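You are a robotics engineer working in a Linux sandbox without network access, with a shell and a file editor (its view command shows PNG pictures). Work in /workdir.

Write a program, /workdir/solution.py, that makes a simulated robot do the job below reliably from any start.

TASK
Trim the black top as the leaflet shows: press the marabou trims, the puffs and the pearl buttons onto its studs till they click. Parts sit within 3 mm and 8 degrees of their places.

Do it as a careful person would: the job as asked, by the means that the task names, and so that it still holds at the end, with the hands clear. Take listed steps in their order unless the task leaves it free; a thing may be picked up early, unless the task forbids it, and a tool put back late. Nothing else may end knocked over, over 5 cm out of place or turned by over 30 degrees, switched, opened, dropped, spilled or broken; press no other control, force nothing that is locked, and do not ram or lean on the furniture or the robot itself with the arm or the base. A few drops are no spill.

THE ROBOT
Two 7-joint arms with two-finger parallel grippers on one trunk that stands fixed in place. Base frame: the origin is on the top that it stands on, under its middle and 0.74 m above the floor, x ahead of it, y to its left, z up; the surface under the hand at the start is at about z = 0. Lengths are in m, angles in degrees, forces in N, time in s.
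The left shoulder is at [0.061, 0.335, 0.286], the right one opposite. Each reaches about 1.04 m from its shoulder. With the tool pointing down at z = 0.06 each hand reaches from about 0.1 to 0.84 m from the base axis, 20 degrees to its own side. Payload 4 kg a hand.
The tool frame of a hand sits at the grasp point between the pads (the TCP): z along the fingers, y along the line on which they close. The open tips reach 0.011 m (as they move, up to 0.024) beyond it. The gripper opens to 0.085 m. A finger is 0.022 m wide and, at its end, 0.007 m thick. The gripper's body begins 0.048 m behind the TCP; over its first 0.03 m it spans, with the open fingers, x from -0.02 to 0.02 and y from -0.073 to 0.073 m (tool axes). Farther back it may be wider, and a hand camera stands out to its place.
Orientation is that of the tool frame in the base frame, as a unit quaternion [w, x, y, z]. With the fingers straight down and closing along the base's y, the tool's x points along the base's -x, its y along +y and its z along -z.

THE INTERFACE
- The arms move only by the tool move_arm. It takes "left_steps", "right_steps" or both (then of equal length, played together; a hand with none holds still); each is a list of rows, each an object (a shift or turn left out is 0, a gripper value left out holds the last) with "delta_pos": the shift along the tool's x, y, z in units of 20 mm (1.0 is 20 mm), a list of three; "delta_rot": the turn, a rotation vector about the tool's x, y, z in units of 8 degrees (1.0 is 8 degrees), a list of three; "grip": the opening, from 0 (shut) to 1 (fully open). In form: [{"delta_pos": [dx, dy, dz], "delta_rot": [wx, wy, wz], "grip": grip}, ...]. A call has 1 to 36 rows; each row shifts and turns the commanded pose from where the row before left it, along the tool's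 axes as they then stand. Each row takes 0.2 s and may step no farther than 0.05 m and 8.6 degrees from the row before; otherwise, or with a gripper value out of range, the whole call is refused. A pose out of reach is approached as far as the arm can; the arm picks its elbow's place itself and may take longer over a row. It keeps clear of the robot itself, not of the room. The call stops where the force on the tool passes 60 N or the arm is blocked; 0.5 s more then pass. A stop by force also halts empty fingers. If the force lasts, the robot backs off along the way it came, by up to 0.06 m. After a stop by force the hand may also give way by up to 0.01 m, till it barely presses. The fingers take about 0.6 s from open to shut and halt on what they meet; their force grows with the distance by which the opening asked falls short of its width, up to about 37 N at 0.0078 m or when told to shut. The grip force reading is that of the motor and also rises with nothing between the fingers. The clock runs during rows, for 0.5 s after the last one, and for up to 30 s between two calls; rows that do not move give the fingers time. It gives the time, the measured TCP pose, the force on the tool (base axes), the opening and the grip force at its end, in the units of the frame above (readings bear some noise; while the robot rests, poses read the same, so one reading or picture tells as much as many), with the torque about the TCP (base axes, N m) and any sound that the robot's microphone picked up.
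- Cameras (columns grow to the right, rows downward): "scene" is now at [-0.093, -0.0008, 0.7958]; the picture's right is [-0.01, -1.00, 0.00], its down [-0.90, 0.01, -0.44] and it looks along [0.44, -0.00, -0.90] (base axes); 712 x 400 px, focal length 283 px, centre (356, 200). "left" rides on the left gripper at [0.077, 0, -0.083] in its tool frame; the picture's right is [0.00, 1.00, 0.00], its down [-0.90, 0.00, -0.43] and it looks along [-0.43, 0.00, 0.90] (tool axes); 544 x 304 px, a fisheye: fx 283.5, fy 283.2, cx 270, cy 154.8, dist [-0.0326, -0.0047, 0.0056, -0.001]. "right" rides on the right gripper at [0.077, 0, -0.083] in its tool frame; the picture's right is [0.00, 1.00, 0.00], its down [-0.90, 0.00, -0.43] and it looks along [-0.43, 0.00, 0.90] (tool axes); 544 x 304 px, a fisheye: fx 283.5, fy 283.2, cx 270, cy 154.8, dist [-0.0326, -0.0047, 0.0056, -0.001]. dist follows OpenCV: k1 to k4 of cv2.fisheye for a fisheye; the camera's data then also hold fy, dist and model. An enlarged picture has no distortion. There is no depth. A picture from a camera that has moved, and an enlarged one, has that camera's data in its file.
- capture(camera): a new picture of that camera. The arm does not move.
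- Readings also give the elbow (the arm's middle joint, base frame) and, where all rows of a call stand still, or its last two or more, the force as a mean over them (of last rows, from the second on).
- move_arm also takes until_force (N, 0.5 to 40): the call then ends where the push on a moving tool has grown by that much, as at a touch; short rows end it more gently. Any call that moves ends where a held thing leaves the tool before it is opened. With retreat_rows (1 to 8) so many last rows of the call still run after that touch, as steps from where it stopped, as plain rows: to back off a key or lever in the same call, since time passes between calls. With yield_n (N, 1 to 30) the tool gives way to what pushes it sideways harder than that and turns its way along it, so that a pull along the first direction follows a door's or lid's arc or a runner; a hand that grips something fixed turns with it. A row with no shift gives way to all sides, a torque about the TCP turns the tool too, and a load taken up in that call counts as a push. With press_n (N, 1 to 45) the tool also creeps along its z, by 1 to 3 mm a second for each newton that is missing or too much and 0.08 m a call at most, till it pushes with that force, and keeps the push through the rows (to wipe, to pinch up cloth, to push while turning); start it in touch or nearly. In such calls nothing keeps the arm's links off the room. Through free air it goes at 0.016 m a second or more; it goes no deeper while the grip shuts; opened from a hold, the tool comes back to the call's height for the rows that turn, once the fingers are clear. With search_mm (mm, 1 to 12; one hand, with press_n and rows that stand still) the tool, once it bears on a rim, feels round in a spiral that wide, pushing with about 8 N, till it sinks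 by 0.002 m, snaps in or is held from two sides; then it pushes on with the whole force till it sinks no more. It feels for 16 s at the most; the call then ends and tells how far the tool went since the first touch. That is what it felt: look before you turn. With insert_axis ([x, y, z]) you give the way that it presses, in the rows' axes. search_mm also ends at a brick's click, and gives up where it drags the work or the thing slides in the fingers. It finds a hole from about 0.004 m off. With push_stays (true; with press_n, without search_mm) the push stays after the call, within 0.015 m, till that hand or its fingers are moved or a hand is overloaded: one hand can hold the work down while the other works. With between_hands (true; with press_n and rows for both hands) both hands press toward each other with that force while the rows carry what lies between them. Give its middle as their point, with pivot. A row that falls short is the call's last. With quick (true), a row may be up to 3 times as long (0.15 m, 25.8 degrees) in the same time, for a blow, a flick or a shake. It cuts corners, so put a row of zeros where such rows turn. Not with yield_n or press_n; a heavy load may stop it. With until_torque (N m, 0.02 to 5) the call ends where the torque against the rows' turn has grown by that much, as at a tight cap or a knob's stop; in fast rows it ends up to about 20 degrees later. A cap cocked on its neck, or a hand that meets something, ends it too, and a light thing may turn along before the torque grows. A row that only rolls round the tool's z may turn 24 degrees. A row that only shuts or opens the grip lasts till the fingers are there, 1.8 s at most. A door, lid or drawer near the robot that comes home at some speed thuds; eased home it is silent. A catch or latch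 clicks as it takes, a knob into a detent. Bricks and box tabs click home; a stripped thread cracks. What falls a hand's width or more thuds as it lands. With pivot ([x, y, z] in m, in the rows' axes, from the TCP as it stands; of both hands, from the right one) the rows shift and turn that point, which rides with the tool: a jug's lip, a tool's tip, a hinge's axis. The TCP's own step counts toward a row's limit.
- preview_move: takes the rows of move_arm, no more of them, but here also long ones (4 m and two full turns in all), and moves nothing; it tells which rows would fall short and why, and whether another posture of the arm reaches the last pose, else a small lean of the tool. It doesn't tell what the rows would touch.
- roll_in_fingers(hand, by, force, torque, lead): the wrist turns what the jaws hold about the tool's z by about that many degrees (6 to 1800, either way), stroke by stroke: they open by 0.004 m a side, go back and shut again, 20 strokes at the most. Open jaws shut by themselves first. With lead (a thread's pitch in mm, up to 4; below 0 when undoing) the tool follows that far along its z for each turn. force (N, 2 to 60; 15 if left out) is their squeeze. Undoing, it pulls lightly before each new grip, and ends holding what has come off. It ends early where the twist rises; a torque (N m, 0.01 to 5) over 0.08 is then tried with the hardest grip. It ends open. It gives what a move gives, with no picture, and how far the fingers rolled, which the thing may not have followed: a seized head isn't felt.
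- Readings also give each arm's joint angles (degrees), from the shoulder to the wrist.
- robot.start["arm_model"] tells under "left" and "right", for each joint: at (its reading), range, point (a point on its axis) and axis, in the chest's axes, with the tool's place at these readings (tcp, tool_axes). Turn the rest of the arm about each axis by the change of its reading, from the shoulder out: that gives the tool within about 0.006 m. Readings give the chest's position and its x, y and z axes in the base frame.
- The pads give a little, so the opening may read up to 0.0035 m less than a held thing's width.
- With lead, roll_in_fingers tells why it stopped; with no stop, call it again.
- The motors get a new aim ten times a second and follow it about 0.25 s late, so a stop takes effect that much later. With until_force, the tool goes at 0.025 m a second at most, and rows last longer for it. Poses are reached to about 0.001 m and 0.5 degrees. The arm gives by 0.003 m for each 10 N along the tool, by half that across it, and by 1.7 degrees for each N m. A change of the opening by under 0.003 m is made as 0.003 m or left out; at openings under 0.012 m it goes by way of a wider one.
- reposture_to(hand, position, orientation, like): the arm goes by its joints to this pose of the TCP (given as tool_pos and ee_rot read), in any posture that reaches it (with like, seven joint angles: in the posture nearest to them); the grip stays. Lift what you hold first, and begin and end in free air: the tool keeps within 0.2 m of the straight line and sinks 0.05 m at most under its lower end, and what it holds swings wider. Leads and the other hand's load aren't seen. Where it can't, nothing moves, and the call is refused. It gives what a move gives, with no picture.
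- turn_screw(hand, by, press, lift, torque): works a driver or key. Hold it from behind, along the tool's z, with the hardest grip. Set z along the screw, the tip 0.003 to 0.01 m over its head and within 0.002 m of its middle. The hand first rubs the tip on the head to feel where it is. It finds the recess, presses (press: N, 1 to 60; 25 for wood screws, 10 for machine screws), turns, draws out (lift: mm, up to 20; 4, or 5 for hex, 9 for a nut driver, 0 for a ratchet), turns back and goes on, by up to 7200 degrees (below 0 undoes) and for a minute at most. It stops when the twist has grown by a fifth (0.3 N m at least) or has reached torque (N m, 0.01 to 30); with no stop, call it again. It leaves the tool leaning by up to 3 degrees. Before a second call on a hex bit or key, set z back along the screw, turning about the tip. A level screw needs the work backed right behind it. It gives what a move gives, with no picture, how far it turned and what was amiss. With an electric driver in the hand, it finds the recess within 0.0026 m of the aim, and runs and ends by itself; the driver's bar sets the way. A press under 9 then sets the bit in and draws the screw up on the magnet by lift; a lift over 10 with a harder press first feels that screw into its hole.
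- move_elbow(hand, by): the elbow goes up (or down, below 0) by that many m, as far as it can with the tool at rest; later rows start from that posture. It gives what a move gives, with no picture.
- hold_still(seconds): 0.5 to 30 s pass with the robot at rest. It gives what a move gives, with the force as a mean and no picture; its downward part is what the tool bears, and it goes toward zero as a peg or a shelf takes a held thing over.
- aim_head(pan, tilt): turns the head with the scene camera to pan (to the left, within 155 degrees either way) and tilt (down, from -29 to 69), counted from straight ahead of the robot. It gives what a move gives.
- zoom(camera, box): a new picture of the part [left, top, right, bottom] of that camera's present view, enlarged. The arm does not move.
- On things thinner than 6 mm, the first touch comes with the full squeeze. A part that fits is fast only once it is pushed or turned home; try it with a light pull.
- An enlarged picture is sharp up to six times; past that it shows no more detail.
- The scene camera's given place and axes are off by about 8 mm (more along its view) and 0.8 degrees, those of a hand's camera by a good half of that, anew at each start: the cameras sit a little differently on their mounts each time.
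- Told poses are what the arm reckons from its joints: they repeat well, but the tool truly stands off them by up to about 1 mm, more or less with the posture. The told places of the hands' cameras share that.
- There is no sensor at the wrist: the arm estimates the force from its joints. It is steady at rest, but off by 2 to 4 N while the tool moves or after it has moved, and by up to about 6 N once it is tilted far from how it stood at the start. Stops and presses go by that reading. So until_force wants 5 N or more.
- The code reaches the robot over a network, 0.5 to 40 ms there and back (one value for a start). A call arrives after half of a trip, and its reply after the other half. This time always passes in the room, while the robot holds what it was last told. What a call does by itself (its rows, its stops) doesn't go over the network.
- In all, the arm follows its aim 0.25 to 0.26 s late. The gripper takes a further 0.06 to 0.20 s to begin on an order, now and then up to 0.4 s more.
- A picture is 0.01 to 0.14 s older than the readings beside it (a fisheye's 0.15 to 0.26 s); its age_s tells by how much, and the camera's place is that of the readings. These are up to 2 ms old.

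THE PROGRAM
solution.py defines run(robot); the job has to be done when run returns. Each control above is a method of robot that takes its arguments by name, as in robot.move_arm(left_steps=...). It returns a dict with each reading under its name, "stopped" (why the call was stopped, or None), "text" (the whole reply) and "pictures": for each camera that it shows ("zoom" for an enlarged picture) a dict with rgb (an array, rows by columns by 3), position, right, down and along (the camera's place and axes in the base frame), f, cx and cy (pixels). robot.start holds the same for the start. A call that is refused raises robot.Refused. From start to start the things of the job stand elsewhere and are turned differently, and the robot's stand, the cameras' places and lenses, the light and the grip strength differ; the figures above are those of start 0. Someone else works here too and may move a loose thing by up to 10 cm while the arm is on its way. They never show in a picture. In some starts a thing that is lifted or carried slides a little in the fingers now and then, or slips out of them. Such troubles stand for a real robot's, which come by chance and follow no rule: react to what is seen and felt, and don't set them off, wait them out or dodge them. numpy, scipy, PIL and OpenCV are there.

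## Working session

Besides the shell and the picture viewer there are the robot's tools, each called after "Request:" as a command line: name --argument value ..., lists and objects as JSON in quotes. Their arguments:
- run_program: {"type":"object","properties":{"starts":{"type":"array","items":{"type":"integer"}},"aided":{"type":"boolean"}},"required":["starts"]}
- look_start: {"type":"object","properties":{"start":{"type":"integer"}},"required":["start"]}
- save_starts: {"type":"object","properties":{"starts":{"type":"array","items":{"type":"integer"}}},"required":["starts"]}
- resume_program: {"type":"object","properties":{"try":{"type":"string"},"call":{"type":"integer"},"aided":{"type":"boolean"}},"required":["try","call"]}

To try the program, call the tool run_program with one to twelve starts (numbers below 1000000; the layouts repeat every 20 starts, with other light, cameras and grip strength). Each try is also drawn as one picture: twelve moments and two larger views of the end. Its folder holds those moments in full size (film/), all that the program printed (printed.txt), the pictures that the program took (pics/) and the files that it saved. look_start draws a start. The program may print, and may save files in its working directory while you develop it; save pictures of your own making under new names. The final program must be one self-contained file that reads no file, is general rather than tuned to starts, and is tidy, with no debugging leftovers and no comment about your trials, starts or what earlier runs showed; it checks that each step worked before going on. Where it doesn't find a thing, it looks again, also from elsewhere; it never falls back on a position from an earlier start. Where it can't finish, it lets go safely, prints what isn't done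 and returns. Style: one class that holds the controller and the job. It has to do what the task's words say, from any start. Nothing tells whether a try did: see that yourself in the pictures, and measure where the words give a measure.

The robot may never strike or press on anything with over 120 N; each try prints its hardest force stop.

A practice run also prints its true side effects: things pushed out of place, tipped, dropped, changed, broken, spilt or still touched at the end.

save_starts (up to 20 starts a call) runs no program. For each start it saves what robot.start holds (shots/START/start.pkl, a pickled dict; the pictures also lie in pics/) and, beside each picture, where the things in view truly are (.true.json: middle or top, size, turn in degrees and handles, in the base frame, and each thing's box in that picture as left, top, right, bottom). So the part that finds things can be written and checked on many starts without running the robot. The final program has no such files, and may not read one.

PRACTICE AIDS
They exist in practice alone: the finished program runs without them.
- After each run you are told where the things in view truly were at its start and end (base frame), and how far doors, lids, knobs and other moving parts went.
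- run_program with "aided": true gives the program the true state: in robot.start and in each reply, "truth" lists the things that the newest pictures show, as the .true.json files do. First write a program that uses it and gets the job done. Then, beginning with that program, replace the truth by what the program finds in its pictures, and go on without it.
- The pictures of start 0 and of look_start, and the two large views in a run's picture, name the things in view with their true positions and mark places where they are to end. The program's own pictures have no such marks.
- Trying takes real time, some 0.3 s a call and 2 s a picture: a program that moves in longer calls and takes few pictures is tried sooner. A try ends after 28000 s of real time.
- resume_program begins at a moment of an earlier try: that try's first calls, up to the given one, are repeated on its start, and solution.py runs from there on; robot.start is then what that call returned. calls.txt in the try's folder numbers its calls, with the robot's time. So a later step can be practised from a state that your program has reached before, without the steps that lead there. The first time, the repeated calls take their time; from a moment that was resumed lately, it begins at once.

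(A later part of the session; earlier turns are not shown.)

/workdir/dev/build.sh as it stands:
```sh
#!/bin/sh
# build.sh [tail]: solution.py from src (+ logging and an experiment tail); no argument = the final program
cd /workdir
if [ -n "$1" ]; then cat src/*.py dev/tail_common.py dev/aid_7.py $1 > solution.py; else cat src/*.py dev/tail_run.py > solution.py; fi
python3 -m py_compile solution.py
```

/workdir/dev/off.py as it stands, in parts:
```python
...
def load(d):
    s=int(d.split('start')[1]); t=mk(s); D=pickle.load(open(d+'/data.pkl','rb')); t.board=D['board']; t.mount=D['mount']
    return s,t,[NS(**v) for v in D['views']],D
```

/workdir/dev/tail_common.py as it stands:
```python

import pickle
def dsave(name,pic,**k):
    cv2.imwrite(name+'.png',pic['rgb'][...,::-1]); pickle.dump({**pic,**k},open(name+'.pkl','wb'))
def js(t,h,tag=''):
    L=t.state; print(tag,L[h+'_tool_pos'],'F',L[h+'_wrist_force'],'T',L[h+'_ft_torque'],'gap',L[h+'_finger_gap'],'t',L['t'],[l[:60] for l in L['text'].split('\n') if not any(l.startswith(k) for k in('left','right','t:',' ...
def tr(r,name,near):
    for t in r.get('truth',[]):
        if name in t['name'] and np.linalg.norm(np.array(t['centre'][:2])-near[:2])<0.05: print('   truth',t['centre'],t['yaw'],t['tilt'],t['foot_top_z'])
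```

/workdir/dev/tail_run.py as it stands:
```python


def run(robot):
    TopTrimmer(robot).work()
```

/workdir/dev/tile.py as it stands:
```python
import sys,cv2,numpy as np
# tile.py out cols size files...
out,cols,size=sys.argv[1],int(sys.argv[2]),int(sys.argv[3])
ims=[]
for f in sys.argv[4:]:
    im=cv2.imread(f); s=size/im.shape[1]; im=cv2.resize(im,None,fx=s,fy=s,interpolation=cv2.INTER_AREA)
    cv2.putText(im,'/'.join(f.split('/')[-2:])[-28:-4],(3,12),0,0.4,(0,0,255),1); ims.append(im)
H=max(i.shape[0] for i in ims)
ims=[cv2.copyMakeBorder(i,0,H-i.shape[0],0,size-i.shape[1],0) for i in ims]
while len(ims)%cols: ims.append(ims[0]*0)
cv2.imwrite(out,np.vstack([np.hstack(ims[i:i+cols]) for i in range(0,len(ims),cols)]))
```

View /workdir/v/a.png

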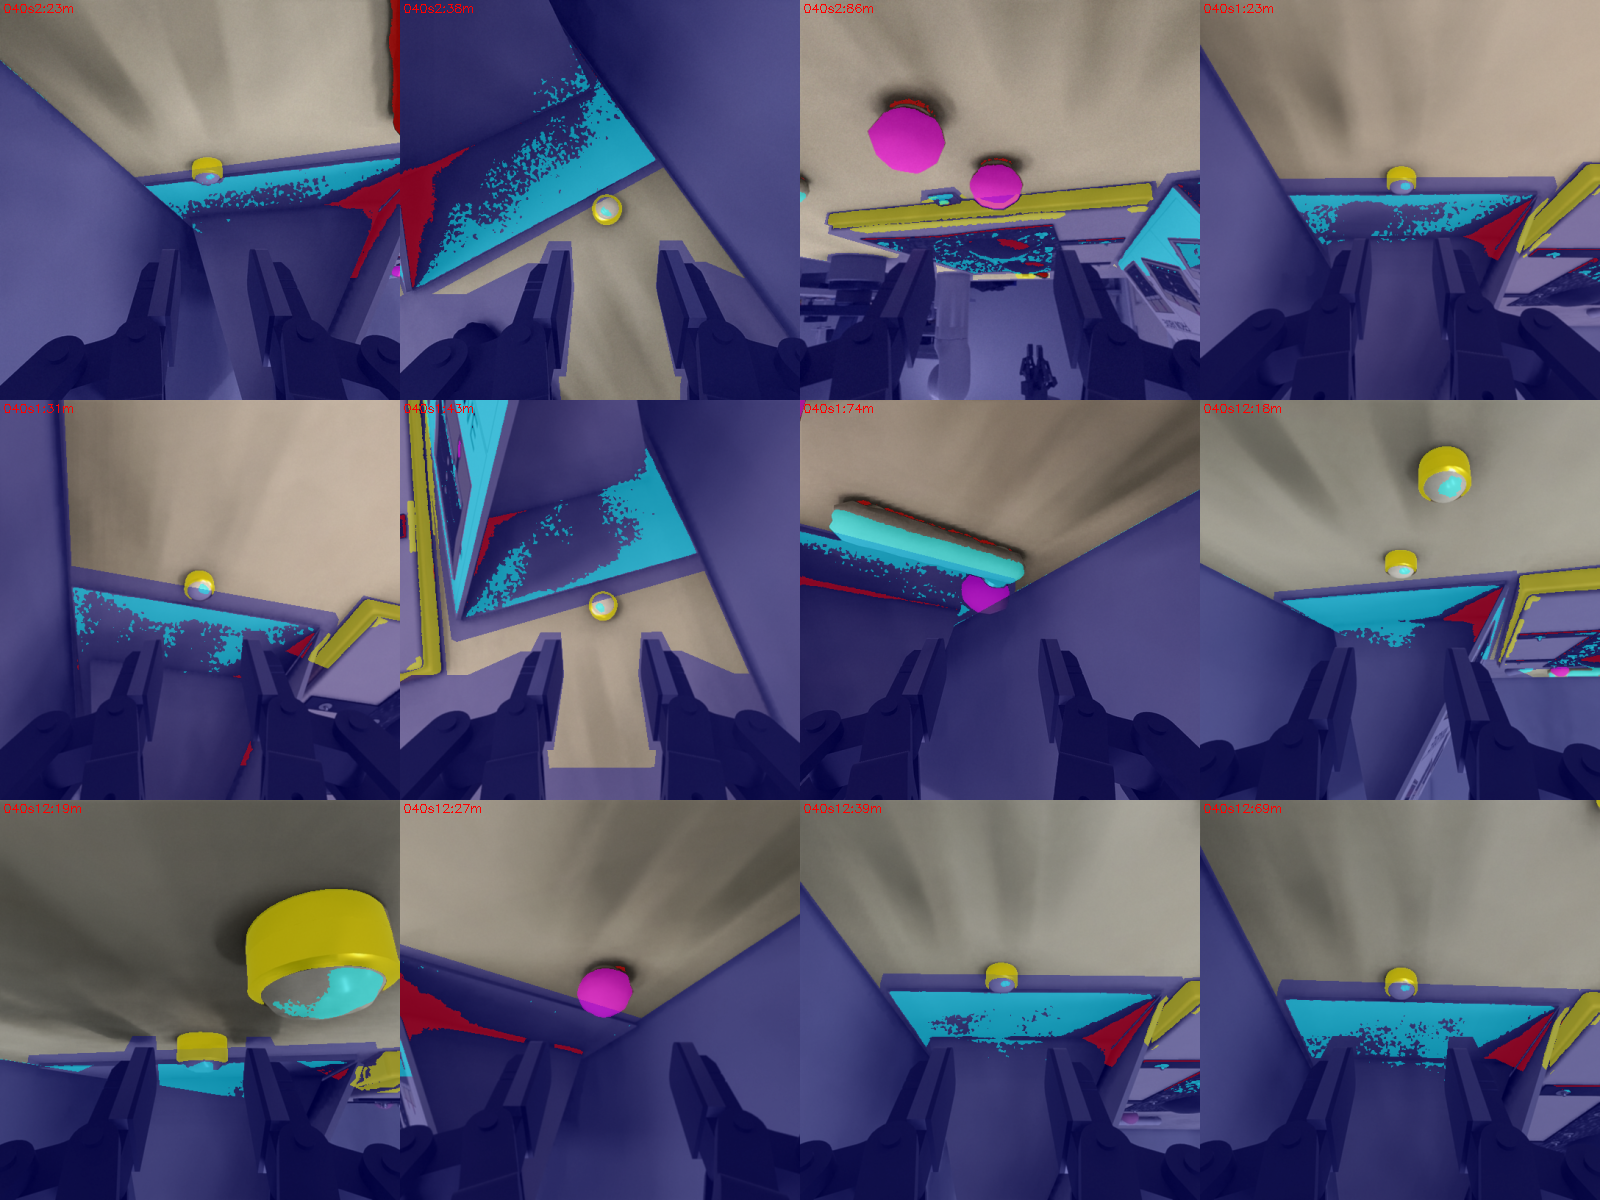

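```bash
cd /workdir; cat > dev/aid_15.py <<'E'
def run(robot):
    s=robot.start; print({k:s[k] for k in s if k.startswith('right')}, s['text'][-400:])
E
sh dev/build.sh dev/aid_15.py; cd runs/043_start123/pics; ls | grep -E "^3(3|4|5)" | grep png | tr '\n' ' '; python3 ../../../dev/tile.py /workdir/v/a.png 3 440 342_zoom.png 346_zoom.png 349_zoom.png $(ls | grep -E "^35.*png"); python3 - <<'E'
import json,glob
for f in sorted(glob.glob('3[45]*json')): d=json.load(open(f)); print(f,{k:d[k] for k in d if k in('position','along','right')})
E
```

```text
336_zoom.png 337_zoom.png 338_zoom.png 342_zoom.png 346_zoom.png 349_zoom.png 354_zoom.png 357_zoom.png 342_zoom.json {'position': [0.5126, -0.2881, 0.1856], 'right': [0.869, 0.4948, -0.0028], 'along': [0.2115, -0.3766, -0.9019]}
346_zoom.json {'position': [0.5082, -0.2888, 0.1115], 'right': [0.8576, 0.5143, -0.0005], 'along': [0.2193, -0.3666, -0.9042]}
349_zoom.json {'position': [0.5087, -0.2886, 0.1115], 'right': [0.8622, 0.5066, -0.0004], 'along': [0.2161, -0.3684, -0.9042]}
354_zoom.json {'position': [0.1528, 0.1923, 0.157], 'right': [1.0, 0.008, 0.0019], 'along': [0.0051, -0.428, -0.9038]}
357_zoom.json {'position': [0.1774, 0.1926, 0.1567], 'right': [1.0, 0.0078, 0.0021], 'along': [0.0053, -0.4279, -0.9038]}
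```

Request:
resume_program --try "043_start123" --call 347 --aided true

```text
start 123: the program ran to its end; ended at 576 s after 0 calls; force stops 0; side effects: trim hem is still touched; picture: runs/045_start123/film.png
truly, at the start (base frame, m): marabou trim middle [0.331, 0.443, 0.01], turned 166.0 degrees; marabou trim middle [0.416, 0.33, 0.01], turned -89.0 degrees; marabou trim middle [0.049, 0.205, 0.01], turned -31.0 degrees; marabou trim middle [0.167, -0.313, 0.01], turned 48.0 degrees; marabou trim middle [0.346, -0.343, 0.01], turned -99.0 degrees; marabou trim middle [0.549, -0.355, 0.01], turned -59.0 degrees; marabou puff middle [0.217, 0.302, 0.014], turned -25.0 degrees; marabou puff middle [0.473, 0.277, 0.014], turned -137.0 degrees; pearl button middle [0.297, -0.358, 0.007], turned -170.0 degrees; pearl button middle [0.451, -0.343, 0.007], turned -84.0 degrees; pearl button middle [0.217, -0.418, 0.007], turned -49.0 degrees; trimming leaflet middle [0.539, 0.004, 0.133], turned -91.0 degrees
truly, at the end (base frame, m): marabou trim middle [0.34, 0.0, 0.032], turned 90.0 degrees; marabou trim middle [0.34, -0.117, 0.032], turned -90.0 degrees; marabou trim middle [0.34, 0.117, 0.032], turned -90.0 degrees; marabou trim middle [0.167, -0.313, 0.01], turned 48.0 degrees; marabou trim middle [0.152, 0.001, 0.036], turned -89.0 degrees; marabou trim middle [0.157, 0.117, 0.032], turned -90.0 degrees; marabou puff middle [0.217, 0.302, 0.014], turned -25.0 degrees; marabou puff middle [0.473, 0.277, 0.014], turned -137.0 degrees; pearl button middle [0.247, 0.0, 0.029], turned -170.0 degrees; pearl button middle [0.29, 0.0, 0.029], turned -89.0 degrees; pearl button middle [0.204, 0.0, 0.029], turned -19.0 degrees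; trimming leaflet middle [0.539, 0.004, 0.133], turned -91.0 degrees
{'right_tool_pos': [0.1525, 0.0004, 0.0554], 'right_ee_rot': [-0.064, 0.702, 0.707, 0.059], 'right_wrist_force': [-16.5, 5.6, 4.4], 'right_ft_torque': [-0.76, -1.54, -0.16], 'right_finger_gap': 0.0221, 'right_grip_force': 49.6, 'right_joint angles': [67.2, 27.8, -4.6, 134.2, -9.9, 8.9, 28.9], 'right_elbow': [0.1412, -0.152, 0.658], "right joints allow a turn about the tool's z of": [270.0, -230.0]} : [0.1412, -0.152, 0.658]
right joints allow a turn about the tool's z of: [270.0, -230.0]
chest position: [-0.0002, 0.0001, 0.2858]
chest axes: [[1.0, 0.0, 0.0008], [0.0, 1.0, -0.0005], [-0.0008, 0.0005, 1.0]]
head pan, tilt: [0.5, 62.0]
stopped in row 9 (right hand): the force on the tool changed by as much as was asked; the commanded pose now lies on the row's line, as far along as the tool got
```

View /workdir/v/a.png

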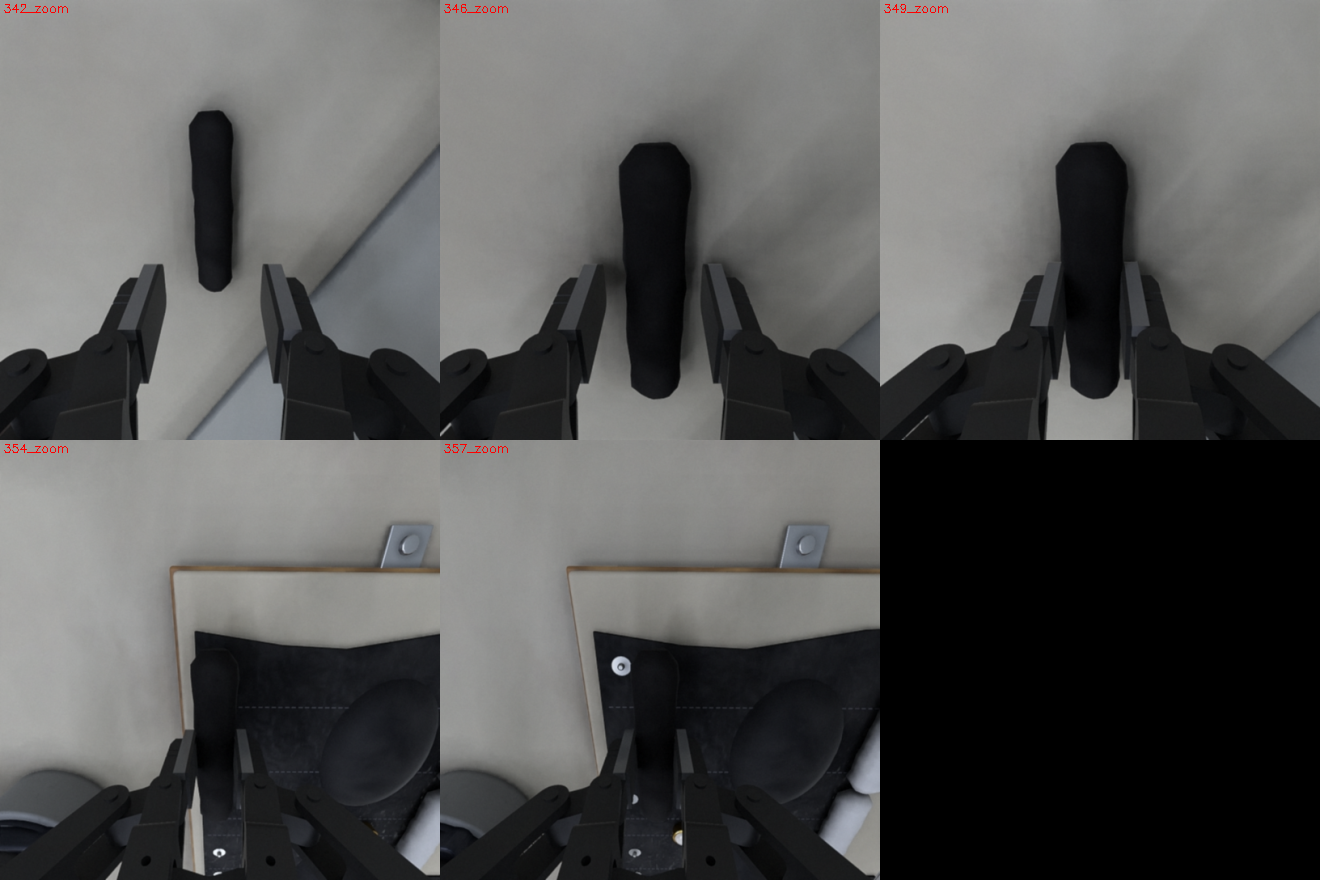

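```bash
cd /workdir && sh dev/build.sh && cmp solution.py dev/final_v7.py && echo same && wc -l solution.py && ls
```

```text
same
1749 solution.py
__pycache__
dev
pics
runs
shots
solution.py
src
start0
v
```

```bash
cd /workdir && cat src/0_head* src/1_kin* src/2_move*
```

```text
"""Trims the black top: buttons, white trims, black trims and puffs, in the leaflet's order."""
import itertools
import re
from dataclasses import dataclass, replace
from types import SimpleNamespace

import cv2
import numpy as np
from scipy import ndimage
from scipy.optimize import least_squares
from scipy.spatial.transform import Rotation

HANDS = ("left", "right")
UP = np.array([0.0, 0.0, 1.0])

# The kit. The board's frame lies in the middle of the studs, x toward the straps.
ROW = (-0.155, -0.079, -0.038, 0.038, 0.079, 0.155)
STUDS = np.array([(0.0735, y) for y in ROW] + [(-0.1097, y) for y in ROW]
                 + [(0.0235, 0), (-0.0196, 0), (-0.0627, 0), (0.1385, -0.095), (0.1385, 0.095)])
PLACES = {"button": [(0.0235, 0), (-0.0196, 0), (-0.0627, 0)],
          "white trim": [(0.0735, -0.117), (0.0735, 0), (0.0735, 0.117)],
          "black trim": [(-0.1097, 0.117), (-0.1097, 0), (-0.1097, -0.117)],
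          "puff": [(0.1385, -0.095), (0.1385, 0.095)]}
SEAT_Z = 0.0237  # the foot of a part that sits on its stud before it clicks
STUD_Z = 0.0225
STUD_RADIUS = 0.0065
TOP_MIDDLE, TOP_HALF = np.array([-0.018, 0.0]), np.array([0.105, 0.175])

BOARD_MIDDLE, BOARD_HALF = np.array([0.015, 0.0]), np.array([0.149, 0.204])
BOARD_Z = 0.0215
BASE_MIDDLE, BASE_HALF = np.array([0.015, 0.0, 0.006]), np.array([0.154, 0.2095, 0.006])
CUP_MIDDLE, CUP_HALF = np.array([0.012, 0.089, BOARD_Z]), np.array([0.041, 0.059, 0.0135])
BRACKET_MIDDLE, BRACKET_HALF = np.array([-0.003, 0.218, 0.003]), np.array([0.013, 0.014, 0.004])
TABLE_FRONT, TABLE_RIGHT = -0.42, -0.6
LEAFLET_FOOT, LEAFLET_RIDGE = np.array([0.0965, 0.21, 0.0]), np.array([0.055, 0.21, 0.265])
LEAFLET_GUSSET = 0.135

# Each kind of part. half: half its length between the round ends; outline: rings of (radius, height); waist: the
# height at which it is widest; spare: how far the finger tips stay above its foot; carry: the height at which it is
# carried; cover: the least share of its outline that has its colour. For a round part that has toppled, tilts: those
# at which it rests on its side; body and cap: the rings that have its colour and those that don't; leans: the hand's
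# leans before and after turning it.
TRIM = SimpleNamespace(
    half=0.045, radius=0.011, waist=0.008, spare=0.0035, carry=0.048, cover=0.6,
    outline=((0.009, 0.001), (0.011, 0.006), (0.011, 0.011), (0.008, 0.016), (0.003, 0.019)))
BUTTON = SimpleNamespace(
    half=0.0, radius=0.01, waist=0.005, spare=0.002, carry=0.046, cover=0.1,
    outline=((0.0096, 0.0), (0.0096, 0.0095), (0.004, 0.013)),
    body=((0.0098, 0.0), (0.0098, 0.0095)), cap=((0.008, 0.0095), (0.006, 0.0118), (0.002, 0.013)),
    tilts=(90,), leans=((40, 40), (30, 50), (50, 30), (20, 60)))
PUFF = SimpleNamespace(
    half=0.0, radius=0.017, waist=0.012, spare=0.005, carry=0.057, cover=0.5,
    outline=((0.011, 0.001), (0.016, 0.007), (0.017, 0.013), (0.015, 0.02), (0.01, 0.026), (0.004, 0.028)),
    body=((0.011, 0.002), (0.016, 0.007), (0.0175, 0.014), (0.015, 0.021), (0.01, 0.026), (0.004, 0.028)),
    cap=((0.01, 0.0), (0.01, 0.002)),
    tilts=(45, 90, 135), leans=((45, 45), (35, 55), (55, 35), (25, 65), (38, 38)))
KINDS = {"button": BUTTON, "white trim": TRIM, "black trim": TRIM, "puff": PUFF}
# Weights of log red, green and blue by which each kind stands out from the table by about 4.
CONTRAST = {"button": (6, 0, -6), "white trim": (-32, 0, 32), "black trim": (-1, -1, -1), "puff": (12, -12, 0)}

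# The robot.
MAST = (((0, 0, 0), (0, 0, 0.03), 0.058), ((0, 0, 0), (0, 0, 0.3), 0.04), ((-0.02, 0, 0.3), (-0.12, 0, 0.8), 0.06))
PLATE_MIDDLE, PLATE_HALF = np.array([0.02, 0.0, 0.098]), np.array([0.052, 0.027, 0.012])
FULL_GAP = 0.085
TIP = 0.024
WIDE = (-0.7, -0.55, 0.7, 0.3)
CLOSE = (-0.53, -0.55, 0.53, 0.53)
HAND_CAMERA = np.array([0.077, 0.0, -0.083])
HOVER = 0.075
RELEASE = 0.008
KEEP = 0.02
JOINT_MARGIN = np.radians([12, 6, 12, 3, 12, 6, 12])


@dataclass(eq=False)
class Part:
    """A part, or a place for one: the middle of its foot, its heading, how much of it was seen, and its tilt.

    The tilt (None if unknown) is about the part's length, or toward the heading for a round part.
    """
    kind: str
    pos: np.ndarray
    yaw: float = 0.0
    whole: float = 1.0
    tilt: float = 0.0

    @property
    def on_side(self):
        return self.tilt not in (None, 0, 180)


def turn(axis, degrees):
    """Rotation matrix about the x, y or z axis."""
    return Rotation.from_euler(axis, degrees, degrees=True).as_matrix()


def pointing_down(yaw, pitch=0.0, roll=0.0):
    """Tool orientation; the hand's camera lies toward the heading `yaw`."""
    return turn("z", yaw) @ np.diag([1.0, -1.0, -1.0]) @ turn("y", pitch) @ turn("x", roll)


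def drawn_back(pos, rot, distance):
    """A tool pose drawn back along the fingers, and raised if they lean far."""
    return pos - distance * rot[:, 2] + UP * distance * max(0.85 + rot[2, 2], 0), rot


def heading(vector):
    return np.degrees(np.arctan2(vector[1], vector[0]))


def wrap(angle, period=360.0):
    return (angle + period / 2) % period - period / 2


def to_segment(points, a, b):
    """Distance of each point from the segment a-b."""
    a, b = np.asarray(a, float), np.asarray(b, float)
    share = np.clip((points - a) @ (b - a) / max((b - a) @ (b - a), 1e-12), 0, 1)
    return np.linalg.norm(points - a - share[..., None] * (b - a), axis=-1)


def beyond(excess):
    """Distance from a box, given by how far each coordinate lies beyond the box's faces."""
    return np.linalg.norm(np.maximum(excess, 0), axis=-1) + np.minimum(excess.max(axis=-1), 0)


def corners(middle, half):
    return middle + np.array(list(itertools.product((-1, 1), repeat=len(half)))) * half


def lattice(xs, ys, z=0.0):
    """A level grid of points."""
    return np.stack(np.meshgrid(xs, ys, [z], indexing="ij"), axis=-1)[:, :, 0]


class TopTrimmer:
    def __init__(self, robot):
        self.robot = robot
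        self.state = robot.start
        self.arms = {hand: self.read_arm_model(hand) for hand in HANDS}
        self.mount = {camera: np.zeros(6) for camera in HANDS + ("scene",)}
        self.board = None
        self.room = None
        self.scene_view = None
        self.table_tint = {}
        self.parts = []
        self.places = []
        self.placed = []
        self.overview = []
        self.before = []
        self.misses = []
        self.patience = 0
        self.dropped = set()
        self.astray = False
        self.reaching_behind = False
        self.fast = False
        self.resting = {}

    # ------------------------------------------------------------------ kinematics

    def read_arm_model(self, hand):
        model = self.robot.start["arm_model"][hand]
        chest = np.array(self.robot.start["chest position"])
        chest_axes = np.array(self.robot.start["chest axes"]).T
        axes = np.array(model["axis"]) @ chest_axes.T
        axes /= np.linalg.norm(axes, axis=1)[:, None]
        cross = np.array([np.cross(np.eye(3), axis) for axis in axes])
        points = np.array(model["point"]) @ chest_axes.T + chest
        tcp = chest_axes @ model["tcp"] + chest
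        return SimpleNamespace(
            at=np.radians(model["at"]), limits=np.radians(model["range"]), axes=axes,
            cross=cross, cross2=cross @ cross, points=points, tcp=tcp,
            tool=chest_axes @ np.array(model["tool_axes"]).T,
            shoulder=np.r_[points[0, :2], points[1, 2]],
            upper=np.linalg.norm(points[3] - points[1]), fore=np.linalg.norm(points[5] - points[3]),
            wrist=np.linalg.norm(tcp - points[5]))

    def forward(self, hand, q):
        """Tool position and orientation, and the joints' points and axes."""
        arm = self.arms[hand]
        change = (q - arm.at)[:, None, None]
        turns = np.eye(3) + np.sin(change) * arm.cross + (1 - np.cos(change)) * arm.cross2
        rot, shift = np.eye(3), np.zeros(3)
        points, axes = np.empty((7, 3)), np.empty((7, 3))
        for i in range(7):
            points[i], axes[i] = rot @ arm.points[i] + shift, rot @ arm.axes[i]
            rot = rot @ turns[i]
            shift = points[i] - rot @ arm.points[i]
        return rot @ arm.tcp + shift, rot @ arm.tool, points, axes

    def headroom(self, hand, q):
        """How far each joint is from its nearer limit."""
        limits = self.arms[hand].limits
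        return np.minimum(q - limits[:, 0], limits[:, 1] - q)

    def follow(self, hand, q, pos, rot, margin, rounds=6):
        """The joints after the least motion from q to a nearby pose, or None if they don't keep their margin."""
        for _ in range(rounds):
            now, now_rot, points, axes = self.forward(hand, q)
            error = np.r_[pos - now, cv2.Rodrigues(rot @ now_rot.T)[0].ravel()]
            if np.linalg.norm(error) < 1e-3:
                return q if (self.headroom(hand, q) > margin).all() else None
            jacobian = np.vstack([np.cross(axes, now - points).T, axes.T])
            step = jacobian.T @ np.linalg.solve(jacobian @ jacobian.T + 1e-6 * np.eye(6), error)
            q = q + step * min(1.0, 0.3 / np.abs(step).max())
        return None

    def posture(self, hand, pos, rot):
        """Joints for a tool pose with the elbow up, or None if there are none."""
        arm = self.arms[hand]
        reach = pos - arm.wrist * rot[:, 2] - arm.shoulder
        span = np.linalg.norm(reach)
        if not arm.upper - arm.fore + 0.1 < span < arm.upper + arm.fore - 0.012:
            return None
        bearing = np.arctan2(reach[1], reach[0])
        outward = np.array([np.cos(bearing), np.sin(bearing), 0.0])
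        q = np.zeros(7)
        q[0] = bearing * arm.axes[0, 2]
        q[1] = np.arccos(reach[2] / span) - np.arccos(
            (arm.upper ** 2 + span ** 2 - arm.fore ** 2) / (2 * arm.upper * span))
        q[3] = np.arccos((span ** 2 - arm.upper ** 2 - arm.fore ** 2) / (2 * arm.upper * arm.fore))
        q[5] = np.pi - np.arctan2(rot[:, 2] @ outward, -rot[2, 2]) - q[1] - q[3]
        _, unrolled, _, axes = self.forward(hand, q)
        q[6] = np.arctan2(np.cross(unrolled[:, 0], rot[:, 0]) @ axes[6], unrolled[:, 0] @ rot[:, 0])
        return self.follow(hand, q, pos, rot, JOINT_MARGIN, rounds=14)

    def joints(self, hand):
        return np.radians(self.state[hand + "_joint angles"])

    def pose(self, hand):
        w, x, y, z = self.state[hand + "_ee_rot"]
        return np.array(self.state[hand + "_tool_pos"]), Rotation.from_quat([x, y, z, w]).as_matrix()

    def gap(self, hand):
        return self.state[hand + "_finger_gap"]

    # ------------------------------------------------------------------ clearances

    @staticmethod
    def hand_balls(pos, rot, gap):
        """Balls (x, y, z, radius) that cover the gripper, its camera and the wrist."""
        half = gap / 2
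        side = [(x, half + 0.004, z, 0.004) for x in (-0.007, 0.007) for z in (0.020, 0.011)]
        side += [(x, y, z, r) for x in (-0.007, 0.007) for y, z, r in (
            (half + 0.011, 0.0, 0.008), (half + 0.026, -0.02, 0.012), (0.052 + 0.12 * gap, -0.05, 0.013))]
        side += [(0, 0.046, -0.072, 0.022), (0.05, 0.022, -0.16, 0.028)]
        middle = [(0, 0, -0.07, 0.03), (0, 0, -0.10, 0.04), (0, 0, -0.13, 0.04), (0, 0, -0.17, 0.042),
                  (0, 0, -0.21, 0.042), (0.083, 0, -0.097, 0.028), (0.05, 0, -0.11, 0.025)]
        balls = np.array(side + [(x, -y, z, r) for x, y, z, r in side] + middle)
        balls[:, :3] = balls[:, :3] @ rot.T + pos
        return balls

    def arm_balls(self, hand, q):
        """Balls that cover the upper arm, and those that cover the forearm."""
        pos, _, points, _ = self.forward(hand, q)
        upper = np.linspace(np.r_[points[1], 0.06], np.r_[points[3], 0.06], 9)
        fore = np.linspace(np.r_[points[3], 0.055], np.r_[points[5], 0.05], 7)
        wrist = np.r_[0.8 * points[5] + 0.2 * pos, 0.048]
        return upper, np.vstack([fore, wrist])

    def robot_balls(self, hand, q):
        """Balls that cover one arm in posture q."""
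        return np.vstack([*self.arm_balls(hand, q), self.hand_balls(*self.forward(hand, q)[:2], self.gap(hand))])

    def leaflet_clearance(self, points, hollow):
        """Distance of each point from the leaflet: a wedge, or if `hollow` its leaning plate and its gussets alone."""
        x, y, yaw = self.room.leaflet
        local = (points - [x, y, 0.0]) @ turn("z", yaw)
        slope = LEAFLET_RIDGE - LEAFLET_FOOT * [-1, 1, 1]
        before = (local - LEAFLET_RIDGE) @ [-slope[2], 0, slope[0]] / np.linalg.norm(slope)
        across, wedge = np.abs(local[..., 1]), np.maximum(before, local[..., 2] - LEAFLET_RIDGE[2])
        if not hollow:
            return beyond(np.stack([across - LEAFLET_FOOT[1], wedge], axis=-1))
        plate = np.stack([across - LEAFLET_FOOT[1], np.maximum(wedge, -before - 0.025)], axis=-1)
        return np.minimum(beyond(plate), beyond(np.stack([across - LEAFLET_GUSSET, wedge], axis=-1)))

    def room_clearance(self, points, hollow=False):
        """Distance of each point from the walls, the leaflet, the head's mast and the arms' bases."""
        room = self.room
        leaflet = self.leaflet_clearance(points, hollow)
        bases = [to_segment(points, arm.shoulder * [1, 1, 0], arm.shoulder) - 0.05 for arm in self.arms.values()]
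        mast = [to_segment(points, a, b) - radius for a, b, radius in MAST]
        mast.append(beyond(np.abs(points - PLATE_MIDDLE) - PLATE_HALF))
        return np.minimum.reduce([room.back - points[:, 0], room.left - points[:, 1], leaflet, *bases, *mast])

    def clearance(self, hand, q, gap, other):
        """The least room that an arm has in posture q; `other` are the other arm's balls.

        The links count as thicker than they are, since the arm picks its elbow's place itself.
        """
        pos, rot, _, _ = self.forward(hand, q)
        upper, fore = self.arm_balls(hand, q)
        gripper = self.hand_balls(pos, rot, gap)
        balls = np.vstack([upper[4:], fore, gripper])
        room = self.room_clearance(balls[:, :3], self.reaching_behind) - balls[:, 3]
        gaps = [room[-len(gripper):].min(), room[:-len(gripper)].min() - 0.015]
        for ours, theirs, keep in ((balls, other, 0.03), (gripper, upper, 0.0)):
            apart = np.linalg.norm(ours[:, None, :3] - theirs[:, :3], axis=2) - ours[:, 3:] - theirs[:, 3]
            gaps.append(apart.min() - keep)
        return min(gaps)

    def nearer_hands(self, spot):
        return sorted(HANDS, key=lambda hand: np.linalg.norm(self.arms[hand].shoulder - spot))

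    @staticmethod
    def other(hand):
        return HANDS[1 - HANDS.index(hand)]

    # ------------------------------------------------------------------ motion

    def call(self, control, **arguments):
        """Runs a control, listens for a stud that snaps shut or pops open, and tells if an arm has leant on a thing."""
        self.state = getattr(self.robot, control)(**arguments)
        heard = " ".join(line for line in self.state["text"].splitlines() if line.startswith("heard"))
        for sound in re.findall("snap|click|pop", heard):
            self.fast = sound != "pop"
        for line in re.findall(".*leant on.*", self.state["text"]):
            self.note(line)
        return self.state

    def play(self, hand, rows, **options):
        """Plays rows; returns why they were stopped, or None."""
        for first in range(0, len(rows), 36):
            if self.call("move_arm", **{hand + "_steps": rows[first:first + 36]}, **options)["stopped"]:
                return self.state["stopped"]
        return None

    @staticmethod
    def line(start, end, step=0.03, degrees=7.0):
        """Poses along the straight way between two poses, without the first."""
        rotvec = Rotation.from_matrix(start[1].T @ end[1]).as_rotvec()
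        count = int(np.ceil(max(np.linalg.norm(end[0] - start[0]) / step,
                                np.degrees(np.linalg.norm(rotvec)) / degrees, 1)))
        return [(start[0] + (end[0] - start[0]) * share, start[1] @ Rotation.from_rotvec(rotvec * share).as_matrix())
                for share in np.arange(1, count + 1) / count]

    def rows(self, hand, poses):
        """The rows that lead from the present pose through these."""
        poses = [self.pose(hand)] + poses
        return [{"delta_pos": (a[1].T @ (b[0] - a[0]) / 0.02).tolist(),
                 "delta_rot": (Rotation.from_matrix(a[1].T @ b[1]).as_rotvec(degrees=True) / 8).tolist()}
                for a, b in zip(poses, poses[1:])]

    def move(self, hand, pos, rot, step=0.03, **options):
        return self.play(hand, self.rows(hand, self.line(self.pose(hand), (pos, rot), step)), **options)

    def feel(self, hand, pos, rot, step=0.001):
        """Moves toward a pose till the tool meets something; returns whether it did.

        The force reading wanders, so a stop counts only once the tool gets no farther.
        """
        last = None
        while self.move(hand, pos, rot, step, until_force=5):
            here = self.pose(hand)[0]
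            if np.linalg.norm(self.state[hand + "_wrist_force"]) > 10 or (
                    last is not None and np.linalg.norm(here - last) < 0.0007):
                return True
            last = here
        return False

    def set_gap(self, hand, gap):
        self.play(hand, [{"grip": float(np.clip(gap / FULL_GAP, 0, 1))}])

    def trace(self, hand, q, poses, gap, keep, load=None):
        """The posture of an arm that has followed poses from posture q; None if it can't with `keep` to spare.

        `load` are points of a held part in the tool's frame; with one, more room is kept away from the way's ends.
        """
        margin = np.clip(self.headroom(hand, q) - 0.01, JOINT_MARGIN / 6, JOINT_MARGIN)
        for pos, rot in poses:
            extra = 0.0
            if load is not None:
                extra = 0.2 * min(np.linalg.norm((pos - end[0])[:2]) for end in (poses[0], poses[-1]))
                if self.room_clearance(load @ rot.T + pos).min() < min(extra - 0.002, KEEP):
                    return None
            q = self.follow(hand, q, pos, rot, margin)
            if q is None or self.clearance(hand, q, gap, self.resting[self.other(hand)]) < min(keep + extra, KEEP):
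                return None
        return q

    def swing_is_clear(self, hand, start, end, other, keep):
        """Whether an arm has `keep` to spare on the way from one posture to another, joint by joint."""
        count = int(np.abs(end - start).max() / 0.06) + 2
        for q in np.linspace(start, end, count)[1:]:
            lowest = self.hand_balls(*self.forward(hand, q)[:2], self.gap(hand))[:, 2].min()
            if min(self.clearance(hand, q, self.gap(hand), other), lowest - 0.03) < keep:
                return False
        return True

    def swing_routes(self, hand, start, goal):
        """Series of postures that may lead from one to another: straight, through high ones, through scattered ones."""
        yield [goal]
        highs = [self.posture(hand, self.arms[hand].shoulder + [radius, 0, -0.05], pointing_down(0))
                 for radius in (0.36, 0.28)]
        middle = (start[0] + goal[0]) / 2
        for high, bearings in itertools.product(highs, (
                (middle, middle), (start[0], goal[0]), (start[0], start[0]), (goal[0], goal[0]), (0.0, 0.0))):
            yield [np.r_[bearing, high[1:6], q[6]] for bearing, q in zip(bearings, (start, goal))] + [goal]
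        low, high = self.arms[hand].limits.T + [JOINT_MARGIN, -JOINT_MARGIN]
        ends = np.array([start, goal])
        raised = np.array([np.r_[q[0], highs[0][1:6], q[6]] for q in ends])
        chance = np.random.default_rng(0)
        for _ in range(300):
            vias = np.clip(ends + (raised - ends) * chance.random((2, 7)) + chance.normal(0, 0.2, (2, 7)), low, high)
            yield [*vias, goal]

    def swing(self, hand, goal):
        """Takes an empty hand to a posture by its joints."""
        start, other = self.joints(hand), self.robot_balls(self.other(hand), self.joints(self.other(hand)))
        keep = min([0.025] + [0.8 * self.clearance(hand, q, self.gap(hand), other) for q in (start, goal)])
        for route in self.swing_routes(hand, start, goal):
            if all(self.swing_is_clear(hand, a, b, other, keep) for a, b in zip([start] + route, route)):
                for q in route:
                    self.reposture(hand, q)
                return
        raise RuntimeError(f"the {hand} arm finds no way")

    def reposture(self, hand, q):
        """Goes to a posture, in halves if the whole way is refused."""
        pos, rot, _, _ = self.forward(hand, q)
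        x, y, z, w = Rotation.from_matrix(rot).as_quat()
        try:
            self.call("reposture_to", hand=hand, position=pos.tolist(), orientation=[w, x, y, z],
                      like=np.degrees(q).tolist())
        except self.robot.Refused as refusal:
            if np.abs(q - self.joints(hand)).max() < 0.6:
                raise RuntimeError(f"the {hand} arm can't take a posture: {refusal}") from None
            self.reposture(hand, (q + self.joints(hand)) / 2)
            self.reposture(hand, q)
        if self.state["stopped"]:
            raise RuntimeError(f"the {hand} arm was stopped on its way")

    def note(self, text):
        print(f"[{self.state['t']:6.1f} s] {text}")

    def attempt(self, step, *arguments):
        """Does a step; returns whether it went through, and tells why if it didn't."""
        try:
            step(*arguments)
        except Exception as mishap:
            self.note(mishap)
            return False
        return True
```

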